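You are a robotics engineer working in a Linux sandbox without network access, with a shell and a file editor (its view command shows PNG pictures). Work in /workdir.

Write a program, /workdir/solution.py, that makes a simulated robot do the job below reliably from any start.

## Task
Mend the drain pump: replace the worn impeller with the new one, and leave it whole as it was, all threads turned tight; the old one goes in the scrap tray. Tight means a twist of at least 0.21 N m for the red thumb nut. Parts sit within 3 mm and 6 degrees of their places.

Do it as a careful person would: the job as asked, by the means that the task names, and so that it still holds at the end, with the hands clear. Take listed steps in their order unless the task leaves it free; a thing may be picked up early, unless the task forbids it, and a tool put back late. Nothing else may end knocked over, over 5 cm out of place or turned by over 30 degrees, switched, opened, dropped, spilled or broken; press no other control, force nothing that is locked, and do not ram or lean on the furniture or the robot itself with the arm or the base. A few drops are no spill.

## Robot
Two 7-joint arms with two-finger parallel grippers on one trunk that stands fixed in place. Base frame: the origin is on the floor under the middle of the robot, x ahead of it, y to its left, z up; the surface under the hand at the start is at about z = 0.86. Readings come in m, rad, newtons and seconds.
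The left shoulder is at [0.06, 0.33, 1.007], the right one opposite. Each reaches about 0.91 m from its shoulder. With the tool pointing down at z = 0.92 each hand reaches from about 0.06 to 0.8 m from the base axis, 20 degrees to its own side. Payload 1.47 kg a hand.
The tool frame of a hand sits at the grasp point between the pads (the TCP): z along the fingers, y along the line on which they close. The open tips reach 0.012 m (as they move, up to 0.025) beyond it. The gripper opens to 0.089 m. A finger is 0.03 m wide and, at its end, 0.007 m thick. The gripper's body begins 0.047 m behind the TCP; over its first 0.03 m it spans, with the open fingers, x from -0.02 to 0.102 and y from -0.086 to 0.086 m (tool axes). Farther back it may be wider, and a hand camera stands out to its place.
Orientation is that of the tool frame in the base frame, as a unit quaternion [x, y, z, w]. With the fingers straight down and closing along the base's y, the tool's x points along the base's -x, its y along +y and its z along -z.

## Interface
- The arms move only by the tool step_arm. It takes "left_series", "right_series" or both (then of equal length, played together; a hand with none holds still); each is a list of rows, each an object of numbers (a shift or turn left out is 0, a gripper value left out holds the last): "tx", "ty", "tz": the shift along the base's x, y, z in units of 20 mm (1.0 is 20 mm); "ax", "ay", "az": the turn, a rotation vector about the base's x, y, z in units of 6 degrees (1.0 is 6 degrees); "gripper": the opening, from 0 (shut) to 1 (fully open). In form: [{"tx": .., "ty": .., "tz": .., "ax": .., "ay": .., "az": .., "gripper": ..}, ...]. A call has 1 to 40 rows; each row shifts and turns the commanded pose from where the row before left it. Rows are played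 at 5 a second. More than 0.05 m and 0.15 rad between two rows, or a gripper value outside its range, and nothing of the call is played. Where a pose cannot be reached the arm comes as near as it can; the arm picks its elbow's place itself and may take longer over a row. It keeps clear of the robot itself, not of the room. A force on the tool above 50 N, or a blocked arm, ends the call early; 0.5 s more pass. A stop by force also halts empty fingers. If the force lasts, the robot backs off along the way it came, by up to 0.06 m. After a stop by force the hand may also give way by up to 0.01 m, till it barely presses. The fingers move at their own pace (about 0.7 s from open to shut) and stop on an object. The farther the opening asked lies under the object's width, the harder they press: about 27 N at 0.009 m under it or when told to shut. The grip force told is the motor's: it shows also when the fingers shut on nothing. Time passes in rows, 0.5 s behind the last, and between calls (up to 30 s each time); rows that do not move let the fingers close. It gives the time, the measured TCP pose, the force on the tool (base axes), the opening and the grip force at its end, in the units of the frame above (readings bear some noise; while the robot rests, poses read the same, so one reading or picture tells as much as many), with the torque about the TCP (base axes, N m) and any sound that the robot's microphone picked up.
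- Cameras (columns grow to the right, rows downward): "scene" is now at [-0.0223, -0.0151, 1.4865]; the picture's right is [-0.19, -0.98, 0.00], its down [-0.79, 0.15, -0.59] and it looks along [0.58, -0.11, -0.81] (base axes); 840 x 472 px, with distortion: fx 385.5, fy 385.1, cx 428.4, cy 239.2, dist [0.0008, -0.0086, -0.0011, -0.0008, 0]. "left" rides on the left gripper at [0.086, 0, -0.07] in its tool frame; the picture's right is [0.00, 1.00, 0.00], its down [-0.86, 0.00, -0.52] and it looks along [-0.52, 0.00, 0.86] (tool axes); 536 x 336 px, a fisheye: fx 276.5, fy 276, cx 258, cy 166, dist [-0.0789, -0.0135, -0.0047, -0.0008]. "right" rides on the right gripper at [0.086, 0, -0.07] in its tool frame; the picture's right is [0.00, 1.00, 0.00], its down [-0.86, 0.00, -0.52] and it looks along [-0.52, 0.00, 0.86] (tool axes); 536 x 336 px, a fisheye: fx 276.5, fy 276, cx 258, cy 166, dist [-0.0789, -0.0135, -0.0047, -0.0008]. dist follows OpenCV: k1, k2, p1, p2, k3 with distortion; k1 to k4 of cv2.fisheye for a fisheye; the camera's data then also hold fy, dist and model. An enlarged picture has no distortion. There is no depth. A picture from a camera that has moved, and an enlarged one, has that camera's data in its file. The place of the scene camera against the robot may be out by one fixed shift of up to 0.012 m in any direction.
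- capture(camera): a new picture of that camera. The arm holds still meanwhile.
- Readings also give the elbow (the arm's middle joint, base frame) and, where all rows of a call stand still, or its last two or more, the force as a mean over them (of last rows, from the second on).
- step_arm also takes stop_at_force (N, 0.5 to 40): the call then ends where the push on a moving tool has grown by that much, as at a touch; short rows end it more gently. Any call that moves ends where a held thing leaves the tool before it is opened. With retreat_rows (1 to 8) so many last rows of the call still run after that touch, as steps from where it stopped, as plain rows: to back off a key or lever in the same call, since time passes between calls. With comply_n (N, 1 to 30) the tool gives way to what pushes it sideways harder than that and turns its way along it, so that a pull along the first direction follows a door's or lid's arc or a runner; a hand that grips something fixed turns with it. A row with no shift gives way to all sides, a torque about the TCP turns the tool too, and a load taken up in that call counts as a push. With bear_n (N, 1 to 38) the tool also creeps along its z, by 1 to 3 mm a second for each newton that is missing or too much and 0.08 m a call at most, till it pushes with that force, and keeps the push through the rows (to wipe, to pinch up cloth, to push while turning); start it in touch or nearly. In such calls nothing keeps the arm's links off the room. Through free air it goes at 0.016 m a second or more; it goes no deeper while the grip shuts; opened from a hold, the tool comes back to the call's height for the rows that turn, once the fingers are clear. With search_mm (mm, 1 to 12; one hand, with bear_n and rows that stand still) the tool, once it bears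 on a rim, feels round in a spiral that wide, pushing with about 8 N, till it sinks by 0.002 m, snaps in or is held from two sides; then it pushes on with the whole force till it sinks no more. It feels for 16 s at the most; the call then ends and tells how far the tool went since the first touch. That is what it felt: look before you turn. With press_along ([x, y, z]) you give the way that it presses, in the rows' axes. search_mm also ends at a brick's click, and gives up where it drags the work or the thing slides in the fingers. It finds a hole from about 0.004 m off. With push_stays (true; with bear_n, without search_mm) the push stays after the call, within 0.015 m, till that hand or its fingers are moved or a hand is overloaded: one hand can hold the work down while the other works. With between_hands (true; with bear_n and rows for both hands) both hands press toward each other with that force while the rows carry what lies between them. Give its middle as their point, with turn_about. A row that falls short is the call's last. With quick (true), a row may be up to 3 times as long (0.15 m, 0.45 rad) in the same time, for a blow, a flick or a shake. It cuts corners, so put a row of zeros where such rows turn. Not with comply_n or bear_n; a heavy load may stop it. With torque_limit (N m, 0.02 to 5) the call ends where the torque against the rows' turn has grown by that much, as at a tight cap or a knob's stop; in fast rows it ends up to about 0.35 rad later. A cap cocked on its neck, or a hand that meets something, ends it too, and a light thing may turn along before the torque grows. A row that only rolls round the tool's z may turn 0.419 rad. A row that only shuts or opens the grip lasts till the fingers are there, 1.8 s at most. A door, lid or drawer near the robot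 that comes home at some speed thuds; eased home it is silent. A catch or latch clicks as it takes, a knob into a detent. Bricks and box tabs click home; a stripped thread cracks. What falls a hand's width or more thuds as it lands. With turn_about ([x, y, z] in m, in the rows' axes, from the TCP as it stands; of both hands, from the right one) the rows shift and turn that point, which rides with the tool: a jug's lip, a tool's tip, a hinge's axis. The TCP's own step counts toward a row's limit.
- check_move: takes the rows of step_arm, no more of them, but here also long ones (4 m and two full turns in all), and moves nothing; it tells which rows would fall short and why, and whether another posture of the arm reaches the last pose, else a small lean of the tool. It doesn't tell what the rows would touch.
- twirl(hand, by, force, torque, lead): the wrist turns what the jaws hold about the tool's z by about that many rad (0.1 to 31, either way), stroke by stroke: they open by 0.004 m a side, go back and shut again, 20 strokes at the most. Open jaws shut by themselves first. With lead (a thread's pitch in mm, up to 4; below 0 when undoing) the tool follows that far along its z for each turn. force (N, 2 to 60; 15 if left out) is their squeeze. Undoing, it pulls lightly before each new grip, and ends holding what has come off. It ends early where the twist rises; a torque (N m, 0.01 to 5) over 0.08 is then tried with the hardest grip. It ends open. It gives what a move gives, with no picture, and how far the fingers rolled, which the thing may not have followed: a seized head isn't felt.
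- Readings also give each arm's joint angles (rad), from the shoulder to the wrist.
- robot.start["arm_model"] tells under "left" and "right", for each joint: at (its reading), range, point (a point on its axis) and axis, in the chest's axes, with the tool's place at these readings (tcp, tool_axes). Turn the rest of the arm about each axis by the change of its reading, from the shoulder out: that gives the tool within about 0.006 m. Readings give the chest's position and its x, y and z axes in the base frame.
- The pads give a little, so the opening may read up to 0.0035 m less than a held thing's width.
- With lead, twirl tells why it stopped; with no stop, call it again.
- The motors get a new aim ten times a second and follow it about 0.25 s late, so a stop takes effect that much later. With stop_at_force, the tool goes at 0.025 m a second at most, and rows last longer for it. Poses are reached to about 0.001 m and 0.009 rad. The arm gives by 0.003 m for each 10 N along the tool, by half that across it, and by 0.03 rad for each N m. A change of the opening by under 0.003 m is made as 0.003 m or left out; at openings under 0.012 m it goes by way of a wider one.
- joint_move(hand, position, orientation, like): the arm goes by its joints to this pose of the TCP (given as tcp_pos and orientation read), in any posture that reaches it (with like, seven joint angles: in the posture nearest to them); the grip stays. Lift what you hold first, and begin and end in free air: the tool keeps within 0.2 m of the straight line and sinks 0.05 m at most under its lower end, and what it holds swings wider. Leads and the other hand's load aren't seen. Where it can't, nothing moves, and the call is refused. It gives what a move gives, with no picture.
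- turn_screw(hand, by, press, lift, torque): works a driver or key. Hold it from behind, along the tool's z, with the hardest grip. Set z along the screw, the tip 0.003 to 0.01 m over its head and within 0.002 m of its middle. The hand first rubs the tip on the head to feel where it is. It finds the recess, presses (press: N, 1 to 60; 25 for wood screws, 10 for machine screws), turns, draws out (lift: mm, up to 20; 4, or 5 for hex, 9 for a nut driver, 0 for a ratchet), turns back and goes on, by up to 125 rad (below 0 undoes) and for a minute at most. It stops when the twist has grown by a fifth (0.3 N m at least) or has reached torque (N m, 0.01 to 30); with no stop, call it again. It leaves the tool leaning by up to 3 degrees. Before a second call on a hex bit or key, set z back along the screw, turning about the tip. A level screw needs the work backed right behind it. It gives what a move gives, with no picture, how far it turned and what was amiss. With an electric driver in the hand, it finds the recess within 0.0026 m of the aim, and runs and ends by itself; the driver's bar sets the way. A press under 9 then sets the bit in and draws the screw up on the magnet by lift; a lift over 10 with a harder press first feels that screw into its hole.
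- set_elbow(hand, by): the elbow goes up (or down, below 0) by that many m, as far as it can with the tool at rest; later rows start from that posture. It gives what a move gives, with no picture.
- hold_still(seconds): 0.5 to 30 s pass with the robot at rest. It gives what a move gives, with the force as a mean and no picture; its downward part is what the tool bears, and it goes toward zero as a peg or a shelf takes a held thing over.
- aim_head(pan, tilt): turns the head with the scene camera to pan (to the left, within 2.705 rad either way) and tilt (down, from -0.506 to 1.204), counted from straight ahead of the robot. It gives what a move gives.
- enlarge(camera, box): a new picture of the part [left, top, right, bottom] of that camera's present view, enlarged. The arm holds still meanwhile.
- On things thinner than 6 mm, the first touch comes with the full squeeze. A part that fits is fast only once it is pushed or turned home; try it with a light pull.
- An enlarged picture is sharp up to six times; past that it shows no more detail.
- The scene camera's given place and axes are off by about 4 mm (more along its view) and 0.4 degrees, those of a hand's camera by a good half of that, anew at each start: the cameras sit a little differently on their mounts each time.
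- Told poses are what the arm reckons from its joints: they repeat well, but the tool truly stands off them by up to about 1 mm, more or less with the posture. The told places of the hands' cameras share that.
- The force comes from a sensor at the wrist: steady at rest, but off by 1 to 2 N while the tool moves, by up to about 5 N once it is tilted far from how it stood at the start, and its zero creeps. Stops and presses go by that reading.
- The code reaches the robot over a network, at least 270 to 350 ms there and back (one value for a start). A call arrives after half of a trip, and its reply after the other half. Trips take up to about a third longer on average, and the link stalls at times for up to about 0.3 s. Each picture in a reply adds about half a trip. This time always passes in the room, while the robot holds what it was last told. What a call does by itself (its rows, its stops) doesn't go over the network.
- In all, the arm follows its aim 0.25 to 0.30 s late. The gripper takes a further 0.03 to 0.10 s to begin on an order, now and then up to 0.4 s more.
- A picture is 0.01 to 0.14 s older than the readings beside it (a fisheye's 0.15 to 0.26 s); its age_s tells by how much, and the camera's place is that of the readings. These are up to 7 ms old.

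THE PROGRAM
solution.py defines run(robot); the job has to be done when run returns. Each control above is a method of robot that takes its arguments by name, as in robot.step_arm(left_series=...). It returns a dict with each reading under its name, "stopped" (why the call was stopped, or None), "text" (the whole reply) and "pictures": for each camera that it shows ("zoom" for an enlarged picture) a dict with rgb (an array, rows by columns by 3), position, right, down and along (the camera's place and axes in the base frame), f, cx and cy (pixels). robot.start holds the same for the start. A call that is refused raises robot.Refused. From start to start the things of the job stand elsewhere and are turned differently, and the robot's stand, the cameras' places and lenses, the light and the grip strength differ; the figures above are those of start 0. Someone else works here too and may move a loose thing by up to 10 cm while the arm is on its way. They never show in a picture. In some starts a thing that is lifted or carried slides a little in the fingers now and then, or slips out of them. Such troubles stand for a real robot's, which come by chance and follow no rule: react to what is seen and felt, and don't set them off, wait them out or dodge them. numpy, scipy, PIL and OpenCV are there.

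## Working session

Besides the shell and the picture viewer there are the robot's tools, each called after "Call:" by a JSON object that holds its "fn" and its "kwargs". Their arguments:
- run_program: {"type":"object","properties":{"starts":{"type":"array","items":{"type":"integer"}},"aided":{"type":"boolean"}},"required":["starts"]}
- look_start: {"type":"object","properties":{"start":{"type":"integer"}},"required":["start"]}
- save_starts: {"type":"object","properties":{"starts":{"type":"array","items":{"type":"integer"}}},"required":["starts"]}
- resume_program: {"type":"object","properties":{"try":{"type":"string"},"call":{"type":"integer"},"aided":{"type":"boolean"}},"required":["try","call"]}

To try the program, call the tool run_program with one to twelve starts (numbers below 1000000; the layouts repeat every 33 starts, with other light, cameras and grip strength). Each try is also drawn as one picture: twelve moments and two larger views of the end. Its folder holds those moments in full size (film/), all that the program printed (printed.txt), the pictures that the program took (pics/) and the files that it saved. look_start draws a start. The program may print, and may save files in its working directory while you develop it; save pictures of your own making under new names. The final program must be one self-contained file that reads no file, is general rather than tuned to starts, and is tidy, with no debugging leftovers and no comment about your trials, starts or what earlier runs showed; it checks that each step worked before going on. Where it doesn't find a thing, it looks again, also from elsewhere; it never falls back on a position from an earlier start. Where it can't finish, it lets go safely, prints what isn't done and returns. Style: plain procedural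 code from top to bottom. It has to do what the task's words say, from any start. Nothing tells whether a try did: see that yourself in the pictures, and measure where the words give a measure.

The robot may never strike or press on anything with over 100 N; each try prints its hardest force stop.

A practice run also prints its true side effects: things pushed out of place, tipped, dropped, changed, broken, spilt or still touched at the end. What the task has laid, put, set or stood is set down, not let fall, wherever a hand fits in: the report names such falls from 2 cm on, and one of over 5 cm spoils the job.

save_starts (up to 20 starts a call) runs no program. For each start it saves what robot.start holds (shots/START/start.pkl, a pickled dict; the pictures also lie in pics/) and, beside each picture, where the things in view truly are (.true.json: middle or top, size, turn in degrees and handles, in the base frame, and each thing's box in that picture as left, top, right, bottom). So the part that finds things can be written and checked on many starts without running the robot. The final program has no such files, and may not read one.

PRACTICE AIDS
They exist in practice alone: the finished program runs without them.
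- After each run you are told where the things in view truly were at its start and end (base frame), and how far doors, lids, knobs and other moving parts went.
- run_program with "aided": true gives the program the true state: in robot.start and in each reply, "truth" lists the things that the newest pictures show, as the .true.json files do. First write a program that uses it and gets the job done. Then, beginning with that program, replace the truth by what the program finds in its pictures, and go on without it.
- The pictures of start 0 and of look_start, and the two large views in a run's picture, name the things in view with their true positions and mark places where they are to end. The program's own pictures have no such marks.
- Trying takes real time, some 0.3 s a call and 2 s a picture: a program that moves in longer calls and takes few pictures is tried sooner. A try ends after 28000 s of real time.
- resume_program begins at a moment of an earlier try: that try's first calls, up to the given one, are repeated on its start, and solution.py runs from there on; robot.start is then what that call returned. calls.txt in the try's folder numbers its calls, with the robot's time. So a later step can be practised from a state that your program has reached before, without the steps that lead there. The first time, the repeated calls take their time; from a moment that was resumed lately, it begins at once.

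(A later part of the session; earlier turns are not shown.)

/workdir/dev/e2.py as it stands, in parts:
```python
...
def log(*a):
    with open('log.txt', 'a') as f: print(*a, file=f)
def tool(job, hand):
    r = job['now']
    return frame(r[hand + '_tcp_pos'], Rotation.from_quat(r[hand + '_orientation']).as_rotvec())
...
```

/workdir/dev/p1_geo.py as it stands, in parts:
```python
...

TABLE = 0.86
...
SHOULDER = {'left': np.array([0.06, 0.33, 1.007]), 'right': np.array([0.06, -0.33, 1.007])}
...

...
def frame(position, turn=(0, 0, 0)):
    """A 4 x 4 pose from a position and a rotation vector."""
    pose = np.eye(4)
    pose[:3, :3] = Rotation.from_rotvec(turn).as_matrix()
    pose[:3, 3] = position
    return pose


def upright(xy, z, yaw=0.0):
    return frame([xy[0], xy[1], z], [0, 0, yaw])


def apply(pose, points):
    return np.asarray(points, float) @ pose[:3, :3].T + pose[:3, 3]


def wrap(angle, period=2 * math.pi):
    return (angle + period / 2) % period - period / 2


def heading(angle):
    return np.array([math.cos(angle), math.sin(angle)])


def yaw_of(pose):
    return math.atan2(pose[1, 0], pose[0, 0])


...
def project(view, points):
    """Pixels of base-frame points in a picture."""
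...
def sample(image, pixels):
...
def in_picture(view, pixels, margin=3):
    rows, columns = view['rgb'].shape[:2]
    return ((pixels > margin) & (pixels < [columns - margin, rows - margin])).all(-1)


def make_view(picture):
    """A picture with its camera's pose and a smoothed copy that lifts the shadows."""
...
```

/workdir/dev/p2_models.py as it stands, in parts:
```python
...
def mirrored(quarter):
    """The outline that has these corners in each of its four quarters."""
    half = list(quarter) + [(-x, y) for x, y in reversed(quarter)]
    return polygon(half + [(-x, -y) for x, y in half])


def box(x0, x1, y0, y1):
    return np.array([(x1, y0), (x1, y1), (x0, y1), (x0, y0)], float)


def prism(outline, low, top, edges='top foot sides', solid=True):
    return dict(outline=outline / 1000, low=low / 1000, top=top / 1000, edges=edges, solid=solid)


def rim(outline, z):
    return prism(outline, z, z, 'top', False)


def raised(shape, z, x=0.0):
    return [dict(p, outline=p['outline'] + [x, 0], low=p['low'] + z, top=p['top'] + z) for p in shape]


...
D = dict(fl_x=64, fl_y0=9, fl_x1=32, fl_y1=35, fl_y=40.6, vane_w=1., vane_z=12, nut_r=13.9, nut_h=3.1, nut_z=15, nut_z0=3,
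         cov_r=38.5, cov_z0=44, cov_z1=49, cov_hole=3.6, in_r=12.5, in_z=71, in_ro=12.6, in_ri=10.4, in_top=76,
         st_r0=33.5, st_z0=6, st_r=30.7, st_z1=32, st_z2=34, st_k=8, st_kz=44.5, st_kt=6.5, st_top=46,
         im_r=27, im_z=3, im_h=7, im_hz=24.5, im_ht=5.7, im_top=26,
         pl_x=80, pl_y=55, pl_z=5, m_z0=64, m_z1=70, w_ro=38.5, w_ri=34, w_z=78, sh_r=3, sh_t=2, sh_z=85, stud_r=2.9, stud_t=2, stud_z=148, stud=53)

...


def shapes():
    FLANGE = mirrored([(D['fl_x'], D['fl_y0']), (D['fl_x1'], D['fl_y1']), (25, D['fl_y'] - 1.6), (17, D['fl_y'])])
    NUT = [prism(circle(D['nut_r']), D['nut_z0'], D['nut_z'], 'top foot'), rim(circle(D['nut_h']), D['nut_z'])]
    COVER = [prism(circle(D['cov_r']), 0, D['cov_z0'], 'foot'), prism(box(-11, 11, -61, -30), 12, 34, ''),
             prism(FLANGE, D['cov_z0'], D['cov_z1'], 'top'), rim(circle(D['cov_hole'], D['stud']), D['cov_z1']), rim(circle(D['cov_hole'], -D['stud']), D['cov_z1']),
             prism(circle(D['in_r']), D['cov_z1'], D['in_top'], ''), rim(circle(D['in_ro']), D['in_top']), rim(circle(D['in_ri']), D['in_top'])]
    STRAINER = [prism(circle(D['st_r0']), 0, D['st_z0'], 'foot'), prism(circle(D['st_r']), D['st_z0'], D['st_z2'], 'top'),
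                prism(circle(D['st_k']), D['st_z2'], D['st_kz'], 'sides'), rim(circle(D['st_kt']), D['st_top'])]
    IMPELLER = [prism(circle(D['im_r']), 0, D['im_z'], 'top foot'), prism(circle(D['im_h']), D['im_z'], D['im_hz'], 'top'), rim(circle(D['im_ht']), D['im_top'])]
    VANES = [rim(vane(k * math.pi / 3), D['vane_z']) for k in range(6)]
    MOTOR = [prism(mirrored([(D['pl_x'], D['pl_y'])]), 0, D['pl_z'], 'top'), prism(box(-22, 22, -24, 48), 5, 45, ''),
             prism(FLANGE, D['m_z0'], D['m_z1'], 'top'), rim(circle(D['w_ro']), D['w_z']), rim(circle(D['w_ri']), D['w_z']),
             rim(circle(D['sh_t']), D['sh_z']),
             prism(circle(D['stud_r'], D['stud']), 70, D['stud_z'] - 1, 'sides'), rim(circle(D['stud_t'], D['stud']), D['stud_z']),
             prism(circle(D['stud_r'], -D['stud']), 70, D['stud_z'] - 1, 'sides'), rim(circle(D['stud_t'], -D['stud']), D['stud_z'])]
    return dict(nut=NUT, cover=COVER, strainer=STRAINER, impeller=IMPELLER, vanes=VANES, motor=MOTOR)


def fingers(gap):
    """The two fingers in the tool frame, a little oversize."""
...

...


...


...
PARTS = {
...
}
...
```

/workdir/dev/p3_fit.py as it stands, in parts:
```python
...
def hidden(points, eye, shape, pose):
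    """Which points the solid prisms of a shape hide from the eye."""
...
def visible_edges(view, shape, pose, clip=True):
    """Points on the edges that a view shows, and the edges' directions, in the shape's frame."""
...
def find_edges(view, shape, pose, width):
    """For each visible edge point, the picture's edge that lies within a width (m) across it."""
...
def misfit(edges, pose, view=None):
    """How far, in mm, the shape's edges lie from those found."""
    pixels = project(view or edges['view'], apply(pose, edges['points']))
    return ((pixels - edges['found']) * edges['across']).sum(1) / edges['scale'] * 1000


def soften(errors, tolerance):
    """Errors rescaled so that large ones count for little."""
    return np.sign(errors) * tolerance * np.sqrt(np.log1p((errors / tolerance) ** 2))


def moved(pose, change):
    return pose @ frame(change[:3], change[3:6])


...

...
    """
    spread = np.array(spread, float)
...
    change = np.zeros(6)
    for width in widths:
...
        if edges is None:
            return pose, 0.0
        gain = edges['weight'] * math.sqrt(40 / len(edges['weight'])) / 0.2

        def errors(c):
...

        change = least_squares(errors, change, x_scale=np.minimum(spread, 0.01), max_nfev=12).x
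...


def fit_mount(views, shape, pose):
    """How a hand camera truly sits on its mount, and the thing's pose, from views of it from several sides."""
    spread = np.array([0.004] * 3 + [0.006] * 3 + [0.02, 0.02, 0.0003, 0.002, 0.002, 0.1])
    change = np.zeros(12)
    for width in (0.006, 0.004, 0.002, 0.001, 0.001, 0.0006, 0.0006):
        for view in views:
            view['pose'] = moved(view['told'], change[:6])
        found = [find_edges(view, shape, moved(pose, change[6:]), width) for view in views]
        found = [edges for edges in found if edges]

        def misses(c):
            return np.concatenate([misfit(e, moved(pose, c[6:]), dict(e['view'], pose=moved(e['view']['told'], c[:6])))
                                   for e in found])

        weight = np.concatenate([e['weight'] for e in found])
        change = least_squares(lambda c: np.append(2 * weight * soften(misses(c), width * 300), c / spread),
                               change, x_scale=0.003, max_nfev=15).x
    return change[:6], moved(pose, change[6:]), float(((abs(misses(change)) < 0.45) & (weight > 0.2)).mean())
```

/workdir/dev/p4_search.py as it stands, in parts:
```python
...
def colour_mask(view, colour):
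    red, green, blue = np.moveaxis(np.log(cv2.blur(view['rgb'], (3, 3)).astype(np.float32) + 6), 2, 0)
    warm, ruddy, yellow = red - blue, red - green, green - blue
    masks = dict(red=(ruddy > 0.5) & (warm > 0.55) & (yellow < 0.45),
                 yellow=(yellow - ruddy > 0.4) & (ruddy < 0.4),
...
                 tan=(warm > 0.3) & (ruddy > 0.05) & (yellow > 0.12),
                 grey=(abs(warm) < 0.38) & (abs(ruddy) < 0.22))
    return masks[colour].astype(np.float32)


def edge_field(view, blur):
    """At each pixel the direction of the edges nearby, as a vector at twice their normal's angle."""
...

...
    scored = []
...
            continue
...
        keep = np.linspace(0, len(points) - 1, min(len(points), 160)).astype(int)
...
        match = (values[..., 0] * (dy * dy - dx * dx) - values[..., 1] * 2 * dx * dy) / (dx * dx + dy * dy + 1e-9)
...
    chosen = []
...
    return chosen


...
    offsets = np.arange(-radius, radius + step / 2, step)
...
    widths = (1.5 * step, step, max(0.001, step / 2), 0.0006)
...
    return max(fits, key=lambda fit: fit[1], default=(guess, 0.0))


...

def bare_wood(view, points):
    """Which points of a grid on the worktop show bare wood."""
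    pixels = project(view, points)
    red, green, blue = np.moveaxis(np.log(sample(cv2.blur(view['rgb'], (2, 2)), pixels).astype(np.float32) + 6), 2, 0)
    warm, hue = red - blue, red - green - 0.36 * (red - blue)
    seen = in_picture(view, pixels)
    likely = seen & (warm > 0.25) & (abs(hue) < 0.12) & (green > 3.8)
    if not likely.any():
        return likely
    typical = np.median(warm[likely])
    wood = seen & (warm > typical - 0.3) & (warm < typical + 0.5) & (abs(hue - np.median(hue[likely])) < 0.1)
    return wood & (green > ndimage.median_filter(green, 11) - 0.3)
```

```bash
cd /workdir; python3 - <<'E'
s=open('dev/p3_fit.py').read()
a=s.index('def fit_pose'); b=s.index('def fit_mount')
s=s[:a]+'''def fit_pose(view, shape, pose, about, spread, widths=(0.002, 0.001, 0.0006, 0.0006)):
    """The pose near the given one that puts the shape on the picture's edges, and the share of them that fits.

    spread tells how far the pose may be off along and round the axes of the frame about.
    """
    spread = np.array(spread, float)
    rest = np.linalg.inv(about) @ pose
    change = np.zeros(6)
    for width in widths:
        edges = find_edges(view, shape, moved(about, change) @ rest, width)
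        if edges is None:
            return pose, 0.0
        gain = edges['weight'] * math.sqrt(40 / len(edges['weight'])) / 0.2

        def errors(c):
            return np.append(gain * soften(misfit(edges, moved(about, c) @ rest), width * 300), c / spread)

        change = least_squares(errors, change, x_scale=np.minimum(spread, 0.01), max_nfev=12).x
    pose = moved(about, change) @ rest
    close = abs(misfit(edges, pose)) < max(0.45, 900 / edges['scale'])
    return pose, float((close & (edges['weight'] > 0.2)).sum() / max(len(close), 40))


'''+s[b:]
open('dev/p3_fit.py','w').write(s)

s=open('dev/p4_search.py').read()
a=s.index('def best_poses'); b=s.index('def bare_wood')
s=s[:a]+'''def likely_poses(view, part, poses, shifts, step):
    """Of some poses, each shifted in many ways, the few where colour and edges best suit a part."""
    mask = colour_mask(view, part['colour'])
    field = edge_field(view, max(0.8, 0.5 * step * view['f'] / np.linalg.norm(poses[0][:3, 3] - view['pose'][:3, 3])))
    scored = []
    for pose in poses:
        pixels = project(view, shifts[:, None] + apply(pose, np.array(part['probes']) / 1000))
        tried = shifts[(sample(mask, pixels) * in_picture(view, pixels)).mean(1) > 0.55]
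        if not len(tried):
            continue
        points, directions = visible_edges(dict(view, blockers=[]), part['shape'], frame(np.median(tried, 0)) @ pose, False)
        keep = np.linspace(0, len(points) - 1, min(len(points), 160)).astype(int)
        pixels = project(view, tried[:, None] + apply(pose, points[keep]))
        ahead = project(view, tried[:, None] + apply(pose, points[keep] + 1e-3 * directions[keep]))
        dx, dy = np.moveaxis(ahead - pixels, 2, 0)
        values = sample(field, pixels)
        match = (values[..., 0] * (dy * dy - dx * dx) - values[..., 1] * 2 * dx * dy) / (dx * dx + dy * dy + 1e-9)
        scores = (match * in_picture(view, pixels)).mean(1)
        scored += [(scores[k], frame(tried[k]) @ pose) for k in np.argsort(-scores)[:30]]
    chosen = []
    for _, pose in sorted(scored, key=lambda entry: -entry[0]):
        if len(chosen) < 3 and all(np.linalg.norm(pose[:3, 3] - other[:3, 3]) > 2.5 * step for other in chosen):
            chosen.append(pose)
    return chosen


def search(view, part, guess, radius, swing, step, sag=0.001):
    """The pose of an upright part within a radius and a swing in yaw of a guess, and the share that fits."""
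    offsets = np.arange(-radius, radius + step / 2, step)
    shifts = np.stack(np.meshgrid(offsets, offsets, [0.0]), -1).reshape(-1, 3)
    swing = min(swing, part['period'] / 2)
    turns = np.linspace(-swing, swing, 2 * math.ceil(swing * part['radius'] / step / 1.5) + 1)
    poses = [upright(guess[:2, 3], guess[2, 3], yaw_of(guess) + turn) for turn in turns]
    spread = [0.01, 0.01, sag, 0.002, 0.002, 0.1 if part['period'] else 1e-5]
    widths = (1.5 * step, step, max(0.001, step / 2), 0.0006)
    fits = [fit_pose(view, part['shape'], pose, pose @ frame([0, 0, 0.7 * part['height']]), spread, widths)
            for pose in likely_poses(view, part, poses, shifts, step)]
    return max(fits, key=lambda fit: fit[1], default=(guess, 0.0))


def right_way_round(view, part, pose):
    """Of a pose and its half turn, the one at which the part's one-sided mark has its colour."""
    if 'mark' not in part:
        return pose
    colour, points = part['mark']
    mask = colour_mask(view, colour)

    def evidence(trial):
        placed = apply(trial, np.array(points) / 1000)
        pixels = project(view, placed)
        seen = in_picture(view, pixels)
        for blocker, place in [(part['shape'], trial)] + view['blockers']:
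            seen &= ~hidden(placed, view['pose'][:3, 3], blocker, place)
        return (seen * (2 * sample(mask, pixels) - 1)).sum()

    return max(pose, pose @ upright([0, 0], 0, math.pi), key=evidence)


'''+s[b:]
s=s.replace("yellow=(yellow > 0.4) & (ruddy < 0.35)","yellow=(yellow - ruddy > 0.4) & (ruddy < 0.4)")
open('dev/p4_search.py','w').write(s)

s=open('dev/p2_models.py').read()
s=s.replace("\n\ndef shapes():","""
D.update(fl_x=63.6, fl_y0=10.2, fl_x1=32.2, fl_y1=35.2, fl_y=40.9, nut_r=13.95, nut_z=15, nut_z0=5.8, cov_r=38.7, cov_z1=48.7, in_ro=12.97, in_ri=10.26,
         pl_z=6, pl_x=79.8, pl_y=54.9, m_z1=69.8, stud_r=3, vane_z=10)


def shapes():""")
s=s.replace("prism(box(-24, 24, -24, 52), 5, 58, '')","prism(box(-22, 22, -24, 48), 5, 45, '')")
s+='''

_S = shapes()
NUT, COVER, STRAINER, IMPELLER, VANES, MOTOR = (_S[k] for k in 'nut cover strainer impeller vanes motor'.split())
TRAY = [rim(mirrored([(60, 42), (57.5, 47.5), (52, 50)]), 12)]
STUD = 0.053


def ring(radius, z, x=0.0):
    return [(x + radius * math.cos(a), radius * math.sin(a), z) for a in np.arange(8) * math.pi / 4 + 0.3]


# period: the turn after which a part looks the same, 0 if it is round. hold: the TCP's height over its foot.
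# seat: its foot's place in the pump. entry: the height over the seat at which it is clear of the pump.
NUT_FACTS = dict(shape=NUT, colour='red', probes=ring(8, 15), period=0, radius=0.014, height=0.016,
                 hold=0.029, width=0.028, opening=0.038, entry=0.022)
IMPELLER_FACTS = dict(shape=IMPELLER, probes=ring(20, 4), period=0, radius=0.027, height=0.026,
                      hold=0.04, width=0.014, opening=0.032, entry=0.016, seat=(0, 0, 0.07))
PARTS = {
    'first nut': dict(NUT_FACTS, seat=(-STUD, 0, 0.127)),
    'second nut': dict(NUT_FACTS, seat=(STUD, 0, 0.127)),
    'cover': dict(shape=COVER, colour='grey', probes=ring(30, 49), period=math.pi, radius=0.065, height=0.076,
                  hold=0.08, width=0.026, opening=0.044, entry=0.027, seat=(0, 0, 0.078),
                  mark=('grey', [(x, y, 35) for x in (-4, 4) for y in (-50, -56)])),
    'strainer': dict(shape=STRAINER, colour='yellow', probes=ring(22, 34), period=0, radius=0.034, height=0.046,
                     hold=0.06, width=0.016, opening=0.032, entry=0.027, seat=(0, 0, 0.07)),
    'worn impeller': dict(IMPELLER_FACTS, colour='tan'),
    'new impeller': dict(IMPELLER_FACTS, colour='grey', shape=IMPELLER + VANES, period=math.pi / 3),
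    'tray': dict(shape=TRAY, colour='red', period=math.pi, radius=0.075, height=0.012,
                 probes=[(x, y, 6) for x in (-48, -24, 0, 24, 48) for y in (-38, -12, 12, 38)]),
    'pump': dict(shape=MOTOR, colour='grey', period=math.pi, radius=0.07, height=0.148,
                 probes=[(x, y, 70) for x in (-42, 42) for y in (-20, 0, 20)] + [(x, y, 6) for x in (-65, 65) for y in (-40, 40)],
                 mark=('yellow', [(x, 49, z) for x in (-10, 0, 10) for z in (24, 32)])),
}
NUTS = ('first nut', 'second nut')
'''
open('dev/p2_models.py','w').write(s)
E
cat > dev/p5_motion.py <<'E'


# ---------------------------------------------------------------- moving the arms

def tool_pose(job, hand):
    now = job['now']
    return frame(now[hand + '_tcp_pos'], Rotation.from_quat(now[hand + '_orientation']).as_rotvec())


def force(job, hand):
    return np.array(job['now'][hand + '_contact_force'], float)


def gap(job, hand):
    return job['now'][hand + '_finger_gap']


def pointing_down(xy, z, yaw):
    """The tool with its fingers straight down and its camera on the side that yaw names."""
    return upright(xy, z, yaw) @ np.diag([1.0, -1, -1, 1])


def lifted(pose, height):
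    return frame([0, 0, height]) @ pose


def bearing(hand, xy):
    return math.atan2(xy[1] - SHOULDER[hand][1], xy[0] - SHOULDER[hand][0])


def twist(hand, pose):
    """How far the wrist is rolled from its middle at this pose of the tool."""
    return wrap(yaw_of(pose) - bearing(hand, pose[:2, 3]))


def reaches(hand, xy, z):
    """Whether the tool can point down there; xy may be an array of places."""
    out = np.linalg.norm(np.asarray(xy) - SHOULDER[hand][:2], axis=-1)
    return (np.hypot(out - 0.076, z + 0.247 - SHOULDER[hand][2]) < 0.628) & (out > 0.2)


def row(shift=(0, 0, 0), turn=(0, 0, 0)):
    values = np.append(np.array(shift) / 0.02, np.degrees(turn) / 6)
    return dict(zip(('tx', 'ty', 'tz', 'ax', 'ay', 'az'), map(float, values)))


def rows_between(hand, start, end, stride):
    """Rows from one pose to another that turn the wrist the way round it can go."""
    spin = twist(hand, end) - twist(hand, start) + bearing(hand, end[:2, 3]) - bearing(hand, start[:2, 3])
    lean = Rotation.from_matrix(end[:3, :3] @ (upright([0, 0], 0, spin) @ start)[:3, :3].T).as_rotvec()
    shift = end[:3, 3] - start[:3, 3]
    count = max(1, math.ceil(np.linalg.norm(shift) / stride), math.ceil((abs(spin) + np.linalg.norm(lean)) / 0.145))
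    turns = [Rotation.from_rotvec(lean * k / count) * Rotation.from_rotvec([0, 0, spin * k / count])
             for k in range(count + 1)]
    return [row(shift / count, (after * before.inv()).as_rotvec()) for before, after in zip(turns, turns[1:])]


def play(job, hand, rows, **options):
    """Plays rows and keeps track of the commanded pose. Returns why they were stopped, if they were."""
    for first in range(0, len(rows), 40):
        job['now'] = job['robot'].step_arm(**{hand + '_series': rows[first:first + 40]}, **options)
        if job['now']['stopped']:
            break
    aim = job['aim'][hand].copy()
    for r in rows:
        aim[:3, :3] = Rotation.from_rotvec(np.radians([6 * r['ax'], 6 * r['ay'], 6 * r['az']])).as_matrix() @ aim[:3, :3]
        aim[:3, 3] += [0.02 * r['tx'], 0.02 * r['ty'], 0.02 * r['tz']]
    gave_way = job['now']['stopped'] or set(options) & {'bear_n', 'comply_n', 'torque_limit'}
    job['aim'][hand] = tool_pose(job, hand) if gave_way else aim
    trace(job, hand, len(rows), options)  #D
    return job['now']['stopped']


def fingers_to(opening):
    return dict(row(), gripper=opening / 0.089)


def move(job, hand, *poses, stride=0.04, opening=None, **options):
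    rows = []
    for start, end in zip((job['aim'][hand],) + poses, poses):
        rows += rows_between(hand, start, end, stride)
    if opening is not None:
        rows[0]['gripper'] = opening / 0.089
    return play(job, hand, rows, **options)


def check_hold(job):
    if job['held'] and not holds(job, job['held']['hand'], job['held']['name']):
        hand, name = job['held']['hand'], job['held']['name']
        job['held'] = None
        job['at'][name] = upright(tool_pose(job, hand)[:2, 3], TABLE, yaw_of(job['at'][name]))
        job['lost'].add(name)
        raise RuntimeError(f'the {name} slipped out of the fingers')


def holds(job, hand, name):
    return abs(gap(job, hand) - PARTS[name]['width'] + 0.0005) < 0.004


def go(job, hand, *poses, **options):
    """A move through free air that has to arrive."""
    for _ in range(3):
        stopped = move(job, hand, *poses, **options)
        check_hold(job)
        miss = np.linalg.norm(tool_pose(job, hand)[:3, 3] - poses[-1][:3, 3])
        if miss < 0.002:
            return
        if stopped or miss > 0.02:
            break
        job['aim'][hand] = tool_pose(job, hand)
        poses = poses[-1:]
    if miss > 0.005:
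        job['aim'][hand] = tool_pose(job, hand)
        raise RuntimeError(f'the {hand} hand did not get where it should')


def travel(job, hand, pose, **options):
    """Up to a safe height, across, and down to a pose."""
    aim = job['aim'][hand]
    way = [pose]
    if np.linalg.norm(aim[:2, 3] - pose[:2, 3]) > 0.02 or abs(wrap(yaw_of(aim) - yaw_of(pose))) > 0.2:
        way = [lifted(p, TRAVEL - p[2, 3]) for p in (aim, pose) if p[2, 3] < TRAVEL - 0.002] + way
    go(job, hand, *way, stride=0.03 if job['held'] else 0.04, **options)


def settle(job, hand, pose, depth=0.02):
    """Trims the command till the point at a depth under the TCP is measured where the pose wants it."""
    for _ in range(4):
        now = tool_pose(job, hand)
        error = apply(pose, [0, 0, depth]) - apply(now, [0, 0, depth])
        spin = wrap(yaw_of(pose) - yaw_of(now))
        if np.linalg.norm(error[:2]) < 0.00025 and abs(error[2]) < 0.0006 and abs(spin) < 0.005:
            return
        play(job, hand, [row(np.clip(error, -0.003, 0.003), [0, 0, 0.7 * np.clip(spin, -0.02, 0.02)])])


def stand_aside(job, hand):
    """Takes an empty hand up and out of the way, along the worktop's front."""
    if job['working'] == hand:
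        aim = job['aim'][hand]
        aim = lifted(aim, max(0, TRAVEL - aim[2, 3]))
        go(job, hand, aim, doorway(hand, aim[:2, 3]))
        job['working'] = None
    go(job, hand, pointing_down(ASIDE[hand], HIGH + 0.05, bearing(hand, ASIDE[hand])))


def doorway(hand, xy):
    """Where a hand passes between its place aside and its work at xy, clear of all that stands tall."""
    place = [0.27, xy[1]]
    return pointing_down(place, HIGH, bearing(hand, place))


def use(job, hand, xy):
    """Makes this hand the one over the worktop, near xy."""
    if job['working'] != hand:
        if job['working']:
            stand_aside(job, job['working'])
        go(job, hand, doorway(hand, xy))
        job['working'] = hand
E
python3 - <<'E'
s=open('/workdir/dev/p1_geo.py').read()
s=s.replace("TABLE = 0.86\n","""TABLE = 0.86
TALL = TABLE + 0.27      # how high unknown large things are taken to stand
TRAVEL = TABLE + 0.23    # the TCP's height for crossing the worktop
HIGH = TABLE + 0.34      # the TCP's height for passing over tall things
SHOULDER = {'left': np.array([0.06, 0.33, 1.007]), 'right': np.array([0.06, -0.33, 1.007])}
ASIDE = {'left': (0.28, 0.5), 'right': (0.28, -0.52)}
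PITCH = 0.001
TIGHT = 0.3              # N m, with a margin over the 0.21 asked for
CELL = 0.004
GRID = np.stack(np.meshgrid(np.arange(0.1, 0.9, CELL), np.arange(-0.7, 0.7, CELL), [TABLE], indexing='ij'), -1)[:, :, 0]
""")
open('/workdir/dev/p1_geo.py','w').write(s)
E
cat > dev/p6_space.py <<'E'


# ---------------------------------------------------------------- room on the worktop

def map_worktop(job, view):
    """From a scene picture: each cell's distance from all that is not bare worktop, and from tall things."""
    wood = bare_wood(view, GRID)
    if not wood.any():
        raise RuntimeError('the worktop is not to be seen')
    labels = ndimage.label(wood)[0]
    wood = labels == np.bincount(labels[wood]).argmax()
    labels = ndimage.label(~wood, np.ones((3, 3)))[0]
    wood |= np.bincount(labels.ravel())[labels] < 3
    widths = wood.sum(1)
    on_top = GRID[..., 0] > GRID[widths > 0.4 * widths.max(), 0, 0].min() + 0.025
    known = hidden(GRID.reshape(-1, 3), view['pose'][:3, 3], pump_part(job)['shape'], job['at']['pump'])
    known = ndimage.binary_dilation(known.reshape(wood.shape), iterations=4)
    for name in loose_things(job):
        known |= np.linalg.norm(GRID[..., :2] - job['at'][name][:2, 3], axis=2) < 0.08
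    tall = ndimage.binary_opening(~wood & on_top & ~known, np.ones((9, 9)))
    job['bare'] = ndimage.distance_transform_edt(wood & on_top) * CELL
    job['tall'] = ndimage.distance_transform_edt(~tall) * CELL


def on_map(chart, xy):
    cells = np.round((np.asarray(xy) - GRID[0, 0, :2]) / CELL).astype(int)
    cells = np.clip(cells, 0, np.array(chart.shape) - 1)
    return chart[cells[..., 0], cells[..., 1]]


def loose_things(job):
    """The known things that lie about: not the pump, nor what is in it or in a hand."""
    held = job['held']['name'] if job['held'] else None
    return [name for name in job['at'] if name not in job['fitted'] and name not in ('pump', held)]


def obstacles(job):
    """The known things as upright cylinders: middle, radius and top."""
    pump = job['at']['pump']
    discs = [(pump[:2, 3], 0.062, TABLE + 0.154)]
    for side in (-1, 1):
        discs.append((apply(pump, [side * STUD, 0, 0])[:2], 0.004, TABLE + 0.148))
        discs += [(apply(pump, [side * 0.05, y, 0])[:2], 0.035, TABLE + 0.006) for y in (-0.025, 0.025)]
    for name in loose_things(job):
        discs.append((job['at'][name][:2, 3], PARTS[name]['radius'], job['at'][name][2, 3] + PARTS[name]['height']))
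    return discs


def clearance(job, xy, z, yaws, opening):
    """For each yaw, how far the gripper keeps from things, other than those that it stands right over."""
    half = opening / 2
    outline = [(x, side * y, height) for side in (-1, 1) for x, y, height in (
        (-0.016, half + 0.01, -0.025), (0.016, half + 0.01, -0.025), (0, half + 0.01, -0.025),
        (-0.016, half + 0.036, 0.012), (0.016, half + 0.036, 0.012), (0, half + 0.036, 0.012),
        (-0.035, 0.065, 0.045), (0.035, 0.065, 0.045), (-0.04, 0.02, 0.045),
        (0.06, 0.025, 0.045), (0.08, 0.025, 0.045), (0.104, 0.022, 0.045))]
    outline = np.array(outline)
    points = np.array([apply(upright(xy, z, yaw), outline) for yaw in yaws])
    room = np.where(points[..., 2] < TALL, on_map(job['tall'], points[..., :2]) - 0.01, 1.0)
    for middle, radius, top in obstacles(job):
        if np.linalg.norm(middle - xy) > radius:
            beside = np.linalg.norm(points[..., :2] - middle, axis=2) - radius
            room = np.minimum(room, np.maximum(beside, 2 * (points[..., 2] - top)))
    return room.min(1)


def choose_yaw(job, hand, xy, z, opening, prefer, period=0.0):
    """The hand's yaw with room for the gripper that is nearest the one preferred, in steps of a period."""
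    yaws = prefer + np.arange(-math.pi, math.pi - 1e-6, period or math.pi / 18)
    yaws = yaws[abs(wrap(yaws - bearing(hand, xy))) < 2.2]
    room = clearance(job, xy, z, yaws, opening)
    if not len(yaws) or room.max() < 0:
        raise RuntimeError('there is no room for the gripper')
    return yaws[(np.minimum(room, 0.018) - 0.002 * abs(yaws - prefer)).argmax()]


def free_arc(job, xy, z, opening):
    """The widest range of yaws through which the right hand can roll at a nut."""
    yaws = bearing('right', xy) + np.linspace(-2.3, 2.3, 47)
    room = clearance(job, xy, z, yaws, opening)
    labels, count = ndimage.label(room > min(0.012, np.median(room) - 1e-4))
    arc = yaws[labels == np.bincount(labels[labels > 0]).argmax()]
    if len(arc) < 6 or np.median(room) < -0.005:
        raise RuntimeError('there is no room to turn the nut')
    return arc[0], arc[-1]


def choose_spot(job, name, hands):
    """A bare place for a part, near the pump, within the hands' reach and apart from other things and spots."""
    part = PARTS[name]
    places = GRID[::2, ::2, :2].reshape(-1, 2)
    room = on_map(job['bare'], places) - max(part['radius'], 0.025)
    room = np.minimum(room, on_map(job['tall'], places) - 0.075)
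    room = np.minimum(room, np.linalg.norm(places - job['at']['pump'][:2, 3], axis=1) - 0.125)
    for middle, radius, top in obstacles(job):
        room = np.minimum(room, np.linalg.norm(places - middle, axis=1) - radius - part['radius'] + (top < TABLE + 0.02) * 0.015)
    for other, spot in job['spots'].items():
        if other != name:
            room = np.minimum(room, np.linalg.norm(places - spot, axis=1) - PARTS[other]['radius'] - part['radius'] - 0.012)
    for hand in hands:
        room[~reaches(hand, places, carry_height(name))] = -1
    merit = np.minimum(room, 0.03) - 0.04 * np.linalg.norm(places - job['at']['pump'][:2, 3], axis=1)
    if room[merit.argmax()] < 0.004:
        raise RuntimeError(f'there is no free place for the {name}')
    return places[merit.argmax()]


def carry_height(name):
    """The TCP's height at which a part in the hand clears the studs."""
    return max(TRAVEL, TABLE + 0.16 + PARTS[name].get('hold', 0))
E
cat > dev/p7_look.py <<'E'


# ---------------------------------------------------------------- looking

def seat_of(job, name, height=0.0):
    return job['at']['pump'] @ frame(np.add(PARTS[name]['seat'], [0, 0, height]))


def pump_part(job):
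    """How the pump looks with the parts that are now in it."""
    shape = list(MOTOR)
    for name, height in job['fitted'].items():
        x, _, z = PARTS[name]['seat']
        if 'cover' not in job['fitted'] or name == 'cover' or name in NUTS:
            shape += raised(IMPELLER if 'impeller' in name else PARTS[name]['shape'], z + height, x)
    part = dict(PARTS['pump'], shape=shape)
    nuts = [name for name in NUTS if name in job['fitted']]
    if len(nuts) == 2:
        part.update(colour='red', probes=ring(8, 142, -1000 * STUD) + ring(8, 142, 1000 * STUD))
    return part


def part_of(job, name):
    return pump_part(job) if name == 'pump' else PARTS[name]


def hand_view(job, hand, point=None, size=None):
    """A picture from a hand's camera: enlarged round a point, or else whole."""
    robot, camera = job['robot'], job['camera'][hand]
    if point is None:
        view = make_view(robot.capture(camera=hand)['pictures'][hand])
    else:
        lens = dict(camera['lens'], pose=tool_pose(job, hand) @ camera['mount'])
        middle = project(lens, point)
        half = min(167, lens['f'] * size / 2 / np.linalg.norm(point - lens['pose'][:3, 3]))
        left, top = np.clip(middle - half, 0, np.array(lens['rgb'].shape[1::-1]) - 2 * half)
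        corners = [int(left), int(top), int(left + 2 * half), int(top + 2 * half)]
        view = make_view(robot.enlarge(camera=hand, box=corners)['pictures']['zoom'])
    view['tool'] = view['told'] @ np.linalg.inv(camera['mount'])
    view['pose'] = moved(view['told'], camera['error'])
    view['blockers'] = [(fingers(gap(job, hand)), view['tool'])]
    if job['held']:
        view['blockers'].append((PARTS[job['held']['name']]['shape'], view['tool'] @ job['held']['grip']))
    return view


def scene_view(job):
    view = make_view(job['robot'].capture(camera='scene')['pictures']['scene'])
    view['pose'] = frame(job['scene shift']) @ view['told']
    return view


def support(view, name, pose):
    """The height that a part stands at: on the worktop, or on the floor of the dish or the tray."""
    around = apply(pose, np.array(ring(1000 * PARTS[name]['radius'] + 7, 0)) / 1000)
    pixels = project(view, around)
    coloured = sample(colour_mask(view, 'red') + colour_mask(view, 'blue'), pixels).mean() > 0.45
    return TABLE + 0.004 * (coloured and name not in ('pump', 'tray'))


def glance(job, hand, name, radius=0.025, swing=0.15):
    """Looks from where the hand is for a thing near its known place, and notes its pose if it is there."""
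    part, guess = part_of(job, name), job['at'][name]
    size = 2 * part['radius'] + 1.5 * radius + 0.01
    view = hand_view(job, hand, apply(guess, [0, 0, 0.65 * part['height']]), size)
    sag = 0.001 if job['camera'][hand]['error'].any() else 0.004
    pose, share = search(view, part, guess, radius, swing, 0.0015 if radius < 0.03 else 0.002, sag)
    if share > 0.4 and abs(support(view, name, pose) - guess[2, 3]) > 0.002:
        guess = upright(pose[:2, 3], support(view, name, pose), yaw_of(pose))
        pose, share = search(view, part, guess, 0.006, swing, 0.0015, sag)
    record(job, 'glance', name, view, part['shape'], pose, share)  #D
    if share < GOOD_FIT:
        return False
    job['at'][name] = upright(pose[:2, 3], guess[2, 3], yaw_of(pose))
    job['view'] = view
    return True


def scan(job, view, name, middle, radius, step):
    """Searches a wide picture for a thing, and notes its pose if it is there."""
    part = part_of(job, name)
    yaw = yaw_of(job['at'][name]) if name in job['at'] else 0.0
    pose, share = search(view, part, upright(middle, TABLE + 0.002 * ('impeller' in name), yaw), radius, math.pi, step, 0.002)
    record(job, 'scan', name, view, part['shape'], pose, share)  #D
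    if share < GOOD_FIT:
        return False
    pose = right_way_round(view, part, pose)
    job['at'][name] = upright(pose[:2, 3], support(view, name, pose), yaw_of(pose))
    return True


def hunt(job, hand, name):
    """Finds a thing that is not where it was: from several sides with the hand's camera, then with the head's."""
    middle = job['at'][name][:2, 3]
    home = bearing(hand, middle)
    for turn, back in ((0, 0.03), (2.0, 0.03), (-2.0, 0.03), (1.0, -0.08), (-1.0, -0.08)):
        xy = middle - back * heading(home + turn)
        xy = xy - heading(home) * next((d for d in np.arange(0, 0.3, 0.02) if reaches(hand, xy - d * heading(home), TRAVEL + 0.05)), 0)
        if on_map(job['tall'], xy) < 0.06:
            continue
        travel(job, hand, pointing_down(xy, TRAVEL + 0.05, home + turn))
        if scan(job, hand_view(job, hand, np.append(middle, TABLE + 0.02), 0.45), name, middle, 0.2, 0.003):
            return
    if not job['held']:
        stand_aside(job, hand)
        if scan(job, scene_view(job), name, (0.5, 0), 0.45, 0.004):
            return
    raise RuntimeError(f'the {name} is not to be found')


def survey(job):
    """Finds the pump, the tray and the new impeller with the head's camera, and maps the worktop."""
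    wanted = ['pump', 'tray', 'new impeller']
    for pan, tilt in (job['now']['head pan, tilt'], (0, 0.85), (-0.35, 0.85), (0.35, 0.85)):
        if len(wanted) < 3 or 'survey' in job:
            job['robot'].aim_head(pan=pan, tilt=tilt)
        job['survey'] = view = scene_view(job)
        wanted = [name for name in wanted if not scan(job, view, name, (0.5, 0), 0.42, 0.004)]
        if not wanted:
            return map_worktop(job, view)
    raise RuntimeError('not found: ' + ', '.join(wanted))


def calibrate(job):
    """Measures how the right hand's camera sits, from views of the whole pump."""
    hand, seen_at = 'right', job['at']['pump'][:2, 3]
    for attempt in range(3):
        use(job, hand, job['at']['pump'][:2, 3])
        views = []
        for turn, back in ((0, 0.03), (-1.9, 0.0), (-0.9, 0.04), (0.9, 0.0), (1.9, 0.03)):
            middle = job['at']['pump'][:2, 3]
            yaw = bearing(hand, middle) + turn
            travel(job, hand, pointing_down(middle - back * heading(yaw), TRAVEL, yaw), opening=0.06)
            if turn == 0:
                if not glance(job, hand, 'pump', 0.04):
                    hunt(job, hand, 'pump')
                    break
                views.append(job['view'])
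            else:
                views.append(hand_view(job, hand, apply(job['at']['pump'], [0, 0, 0.11]), 0.17))
        else:
            error, pose, share = fit_mount(views, pump_part(job)['shape'], job['at']['pump'])
            log('mount', np.round(error * 1000, 2), np.round(pose[:3, 3], 4), np.round(pose[:2, 2], 4), share)  #D
            for view in views: record(job, 'mount', 'pump', view, pump_part(job)['shape'], pose, share)  #D
            if share > 0.65:
                job['camera'][hand]['error'] = error
                job['at']['pump'] = upright(pose[:2, 3], TABLE, yaw_of(pose))
                return np.append(pose[:2, 3] - seen_at, 0)
    raise RuntimeError('the pump could not be measured')


def find(job, hand, name, viewpoint):
    """Takes the hand to the pose that viewpoint gives for a thing, and finds the thing's exact pose from there."""
    if name in job['lost']:
        hunt(job, hand, name)
        job['lost'].discard(name)
    for _ in range(4):
        before = job['at'][name]
        use(job, hand, before[:2, 3])
        pose, opening = viewpoint()
        if not reaches(hand, pose[:2, 3], pose[2, 3] - 0.015):
            raise RuntimeError(f'the {name} is out of reach')
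        travel(job, hand, pose, opening=opening)
        if not glance(job, hand, name, swing=0.15 if name in ('pump', 'cover') else math.pi):
            hunt(job, hand, name)
        elif np.linalg.norm(job['at'][name][:2, 3] - before[:2, 3]) < 0.02:
            return
    raise RuntimeError(f'the {name} is not where it seems to be')


def measure_hold(job):
    """Measures how the held part sits in the fingers."""
    held = job['held']
    part, hand = PARTS[held['name']], held['hand']
    point = apply(tool_pose(job, hand) @ held['grip'], [0, 0, 0.5 * part['height']])
    view = hand_view(job, hand, point, 2 * part['radius'] + 0.035)
    view['blockers'] = view['blockers'][:1]
    pads, before = view['tool'] @ frame([0, 0, 0.018]), view['tool'] @ held['grip']
    spin = 0.03 if part['period'] else 1e-5
    pose, share = fit_pose(view, part['shape'], before, pads, [0.002, 0.002, 0.0005, 0.003, 0.003, spin], (0.003, 0.002, 0.001, 0.0006))
    record(job, 'hold', held['name'], view, part['shape'], pose, share)  #D
    free = [0.003, 0.002, 0.003, 0.01, 0.1, spin]
    fits = [fit_pose(view, part['shape'], pose, pads, free)]
    if fits[0][1] < 0.75:
        rest = np.linalg.inv(pads) @ before
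        poses = [pads @ frame([0, 0, 0], [0, pitch, 0]) @ rest for pitch in np.linspace(-0.45, 0.45, 19)]
        shifts = np.array([[x, 0, z] for x in np.arange(-8, 9) for z in np.arange(-4, 14)]) / 1000 @ pads[:3, :3].T
        fits += [fit_pose(view, part['shape'], p, pads, free) for p in likely_poses(view, part, poses, shifts, 0.0015)]
    slid, slid_share = max(fits, key=lambda fit: fit[1])
    record(job, 'slid', held['name'], view, part['shape'], slid, slid_share)  #D
    if slid_share > share + 0.04:
        pose, share = slid, slid_share
    if share > 0.45:
        held['grip'] = np.linalg.inv(view['tool']) @ pose
    return share > 0.45
E
python3 - <<'E'
s=open('/workdir/dev/p4_search.py').read()
s=s.replace("                 tan=","                 blue=warm < -0.45,\n                 tan=")
open('/workdir/dev/p4_search.py','w').write(s)
s=open('/workdir/dev/p1_geo.py').read()
s=s.replace("CELL = 0.004\n","GOOD_FIT = 0.55          # the share of a shape's edges that a picture has to show\nCELL = 0.004\n")
open('/workdir/dev/p1_geo.py','w').write(s)
E
```

```text
(no output)
```

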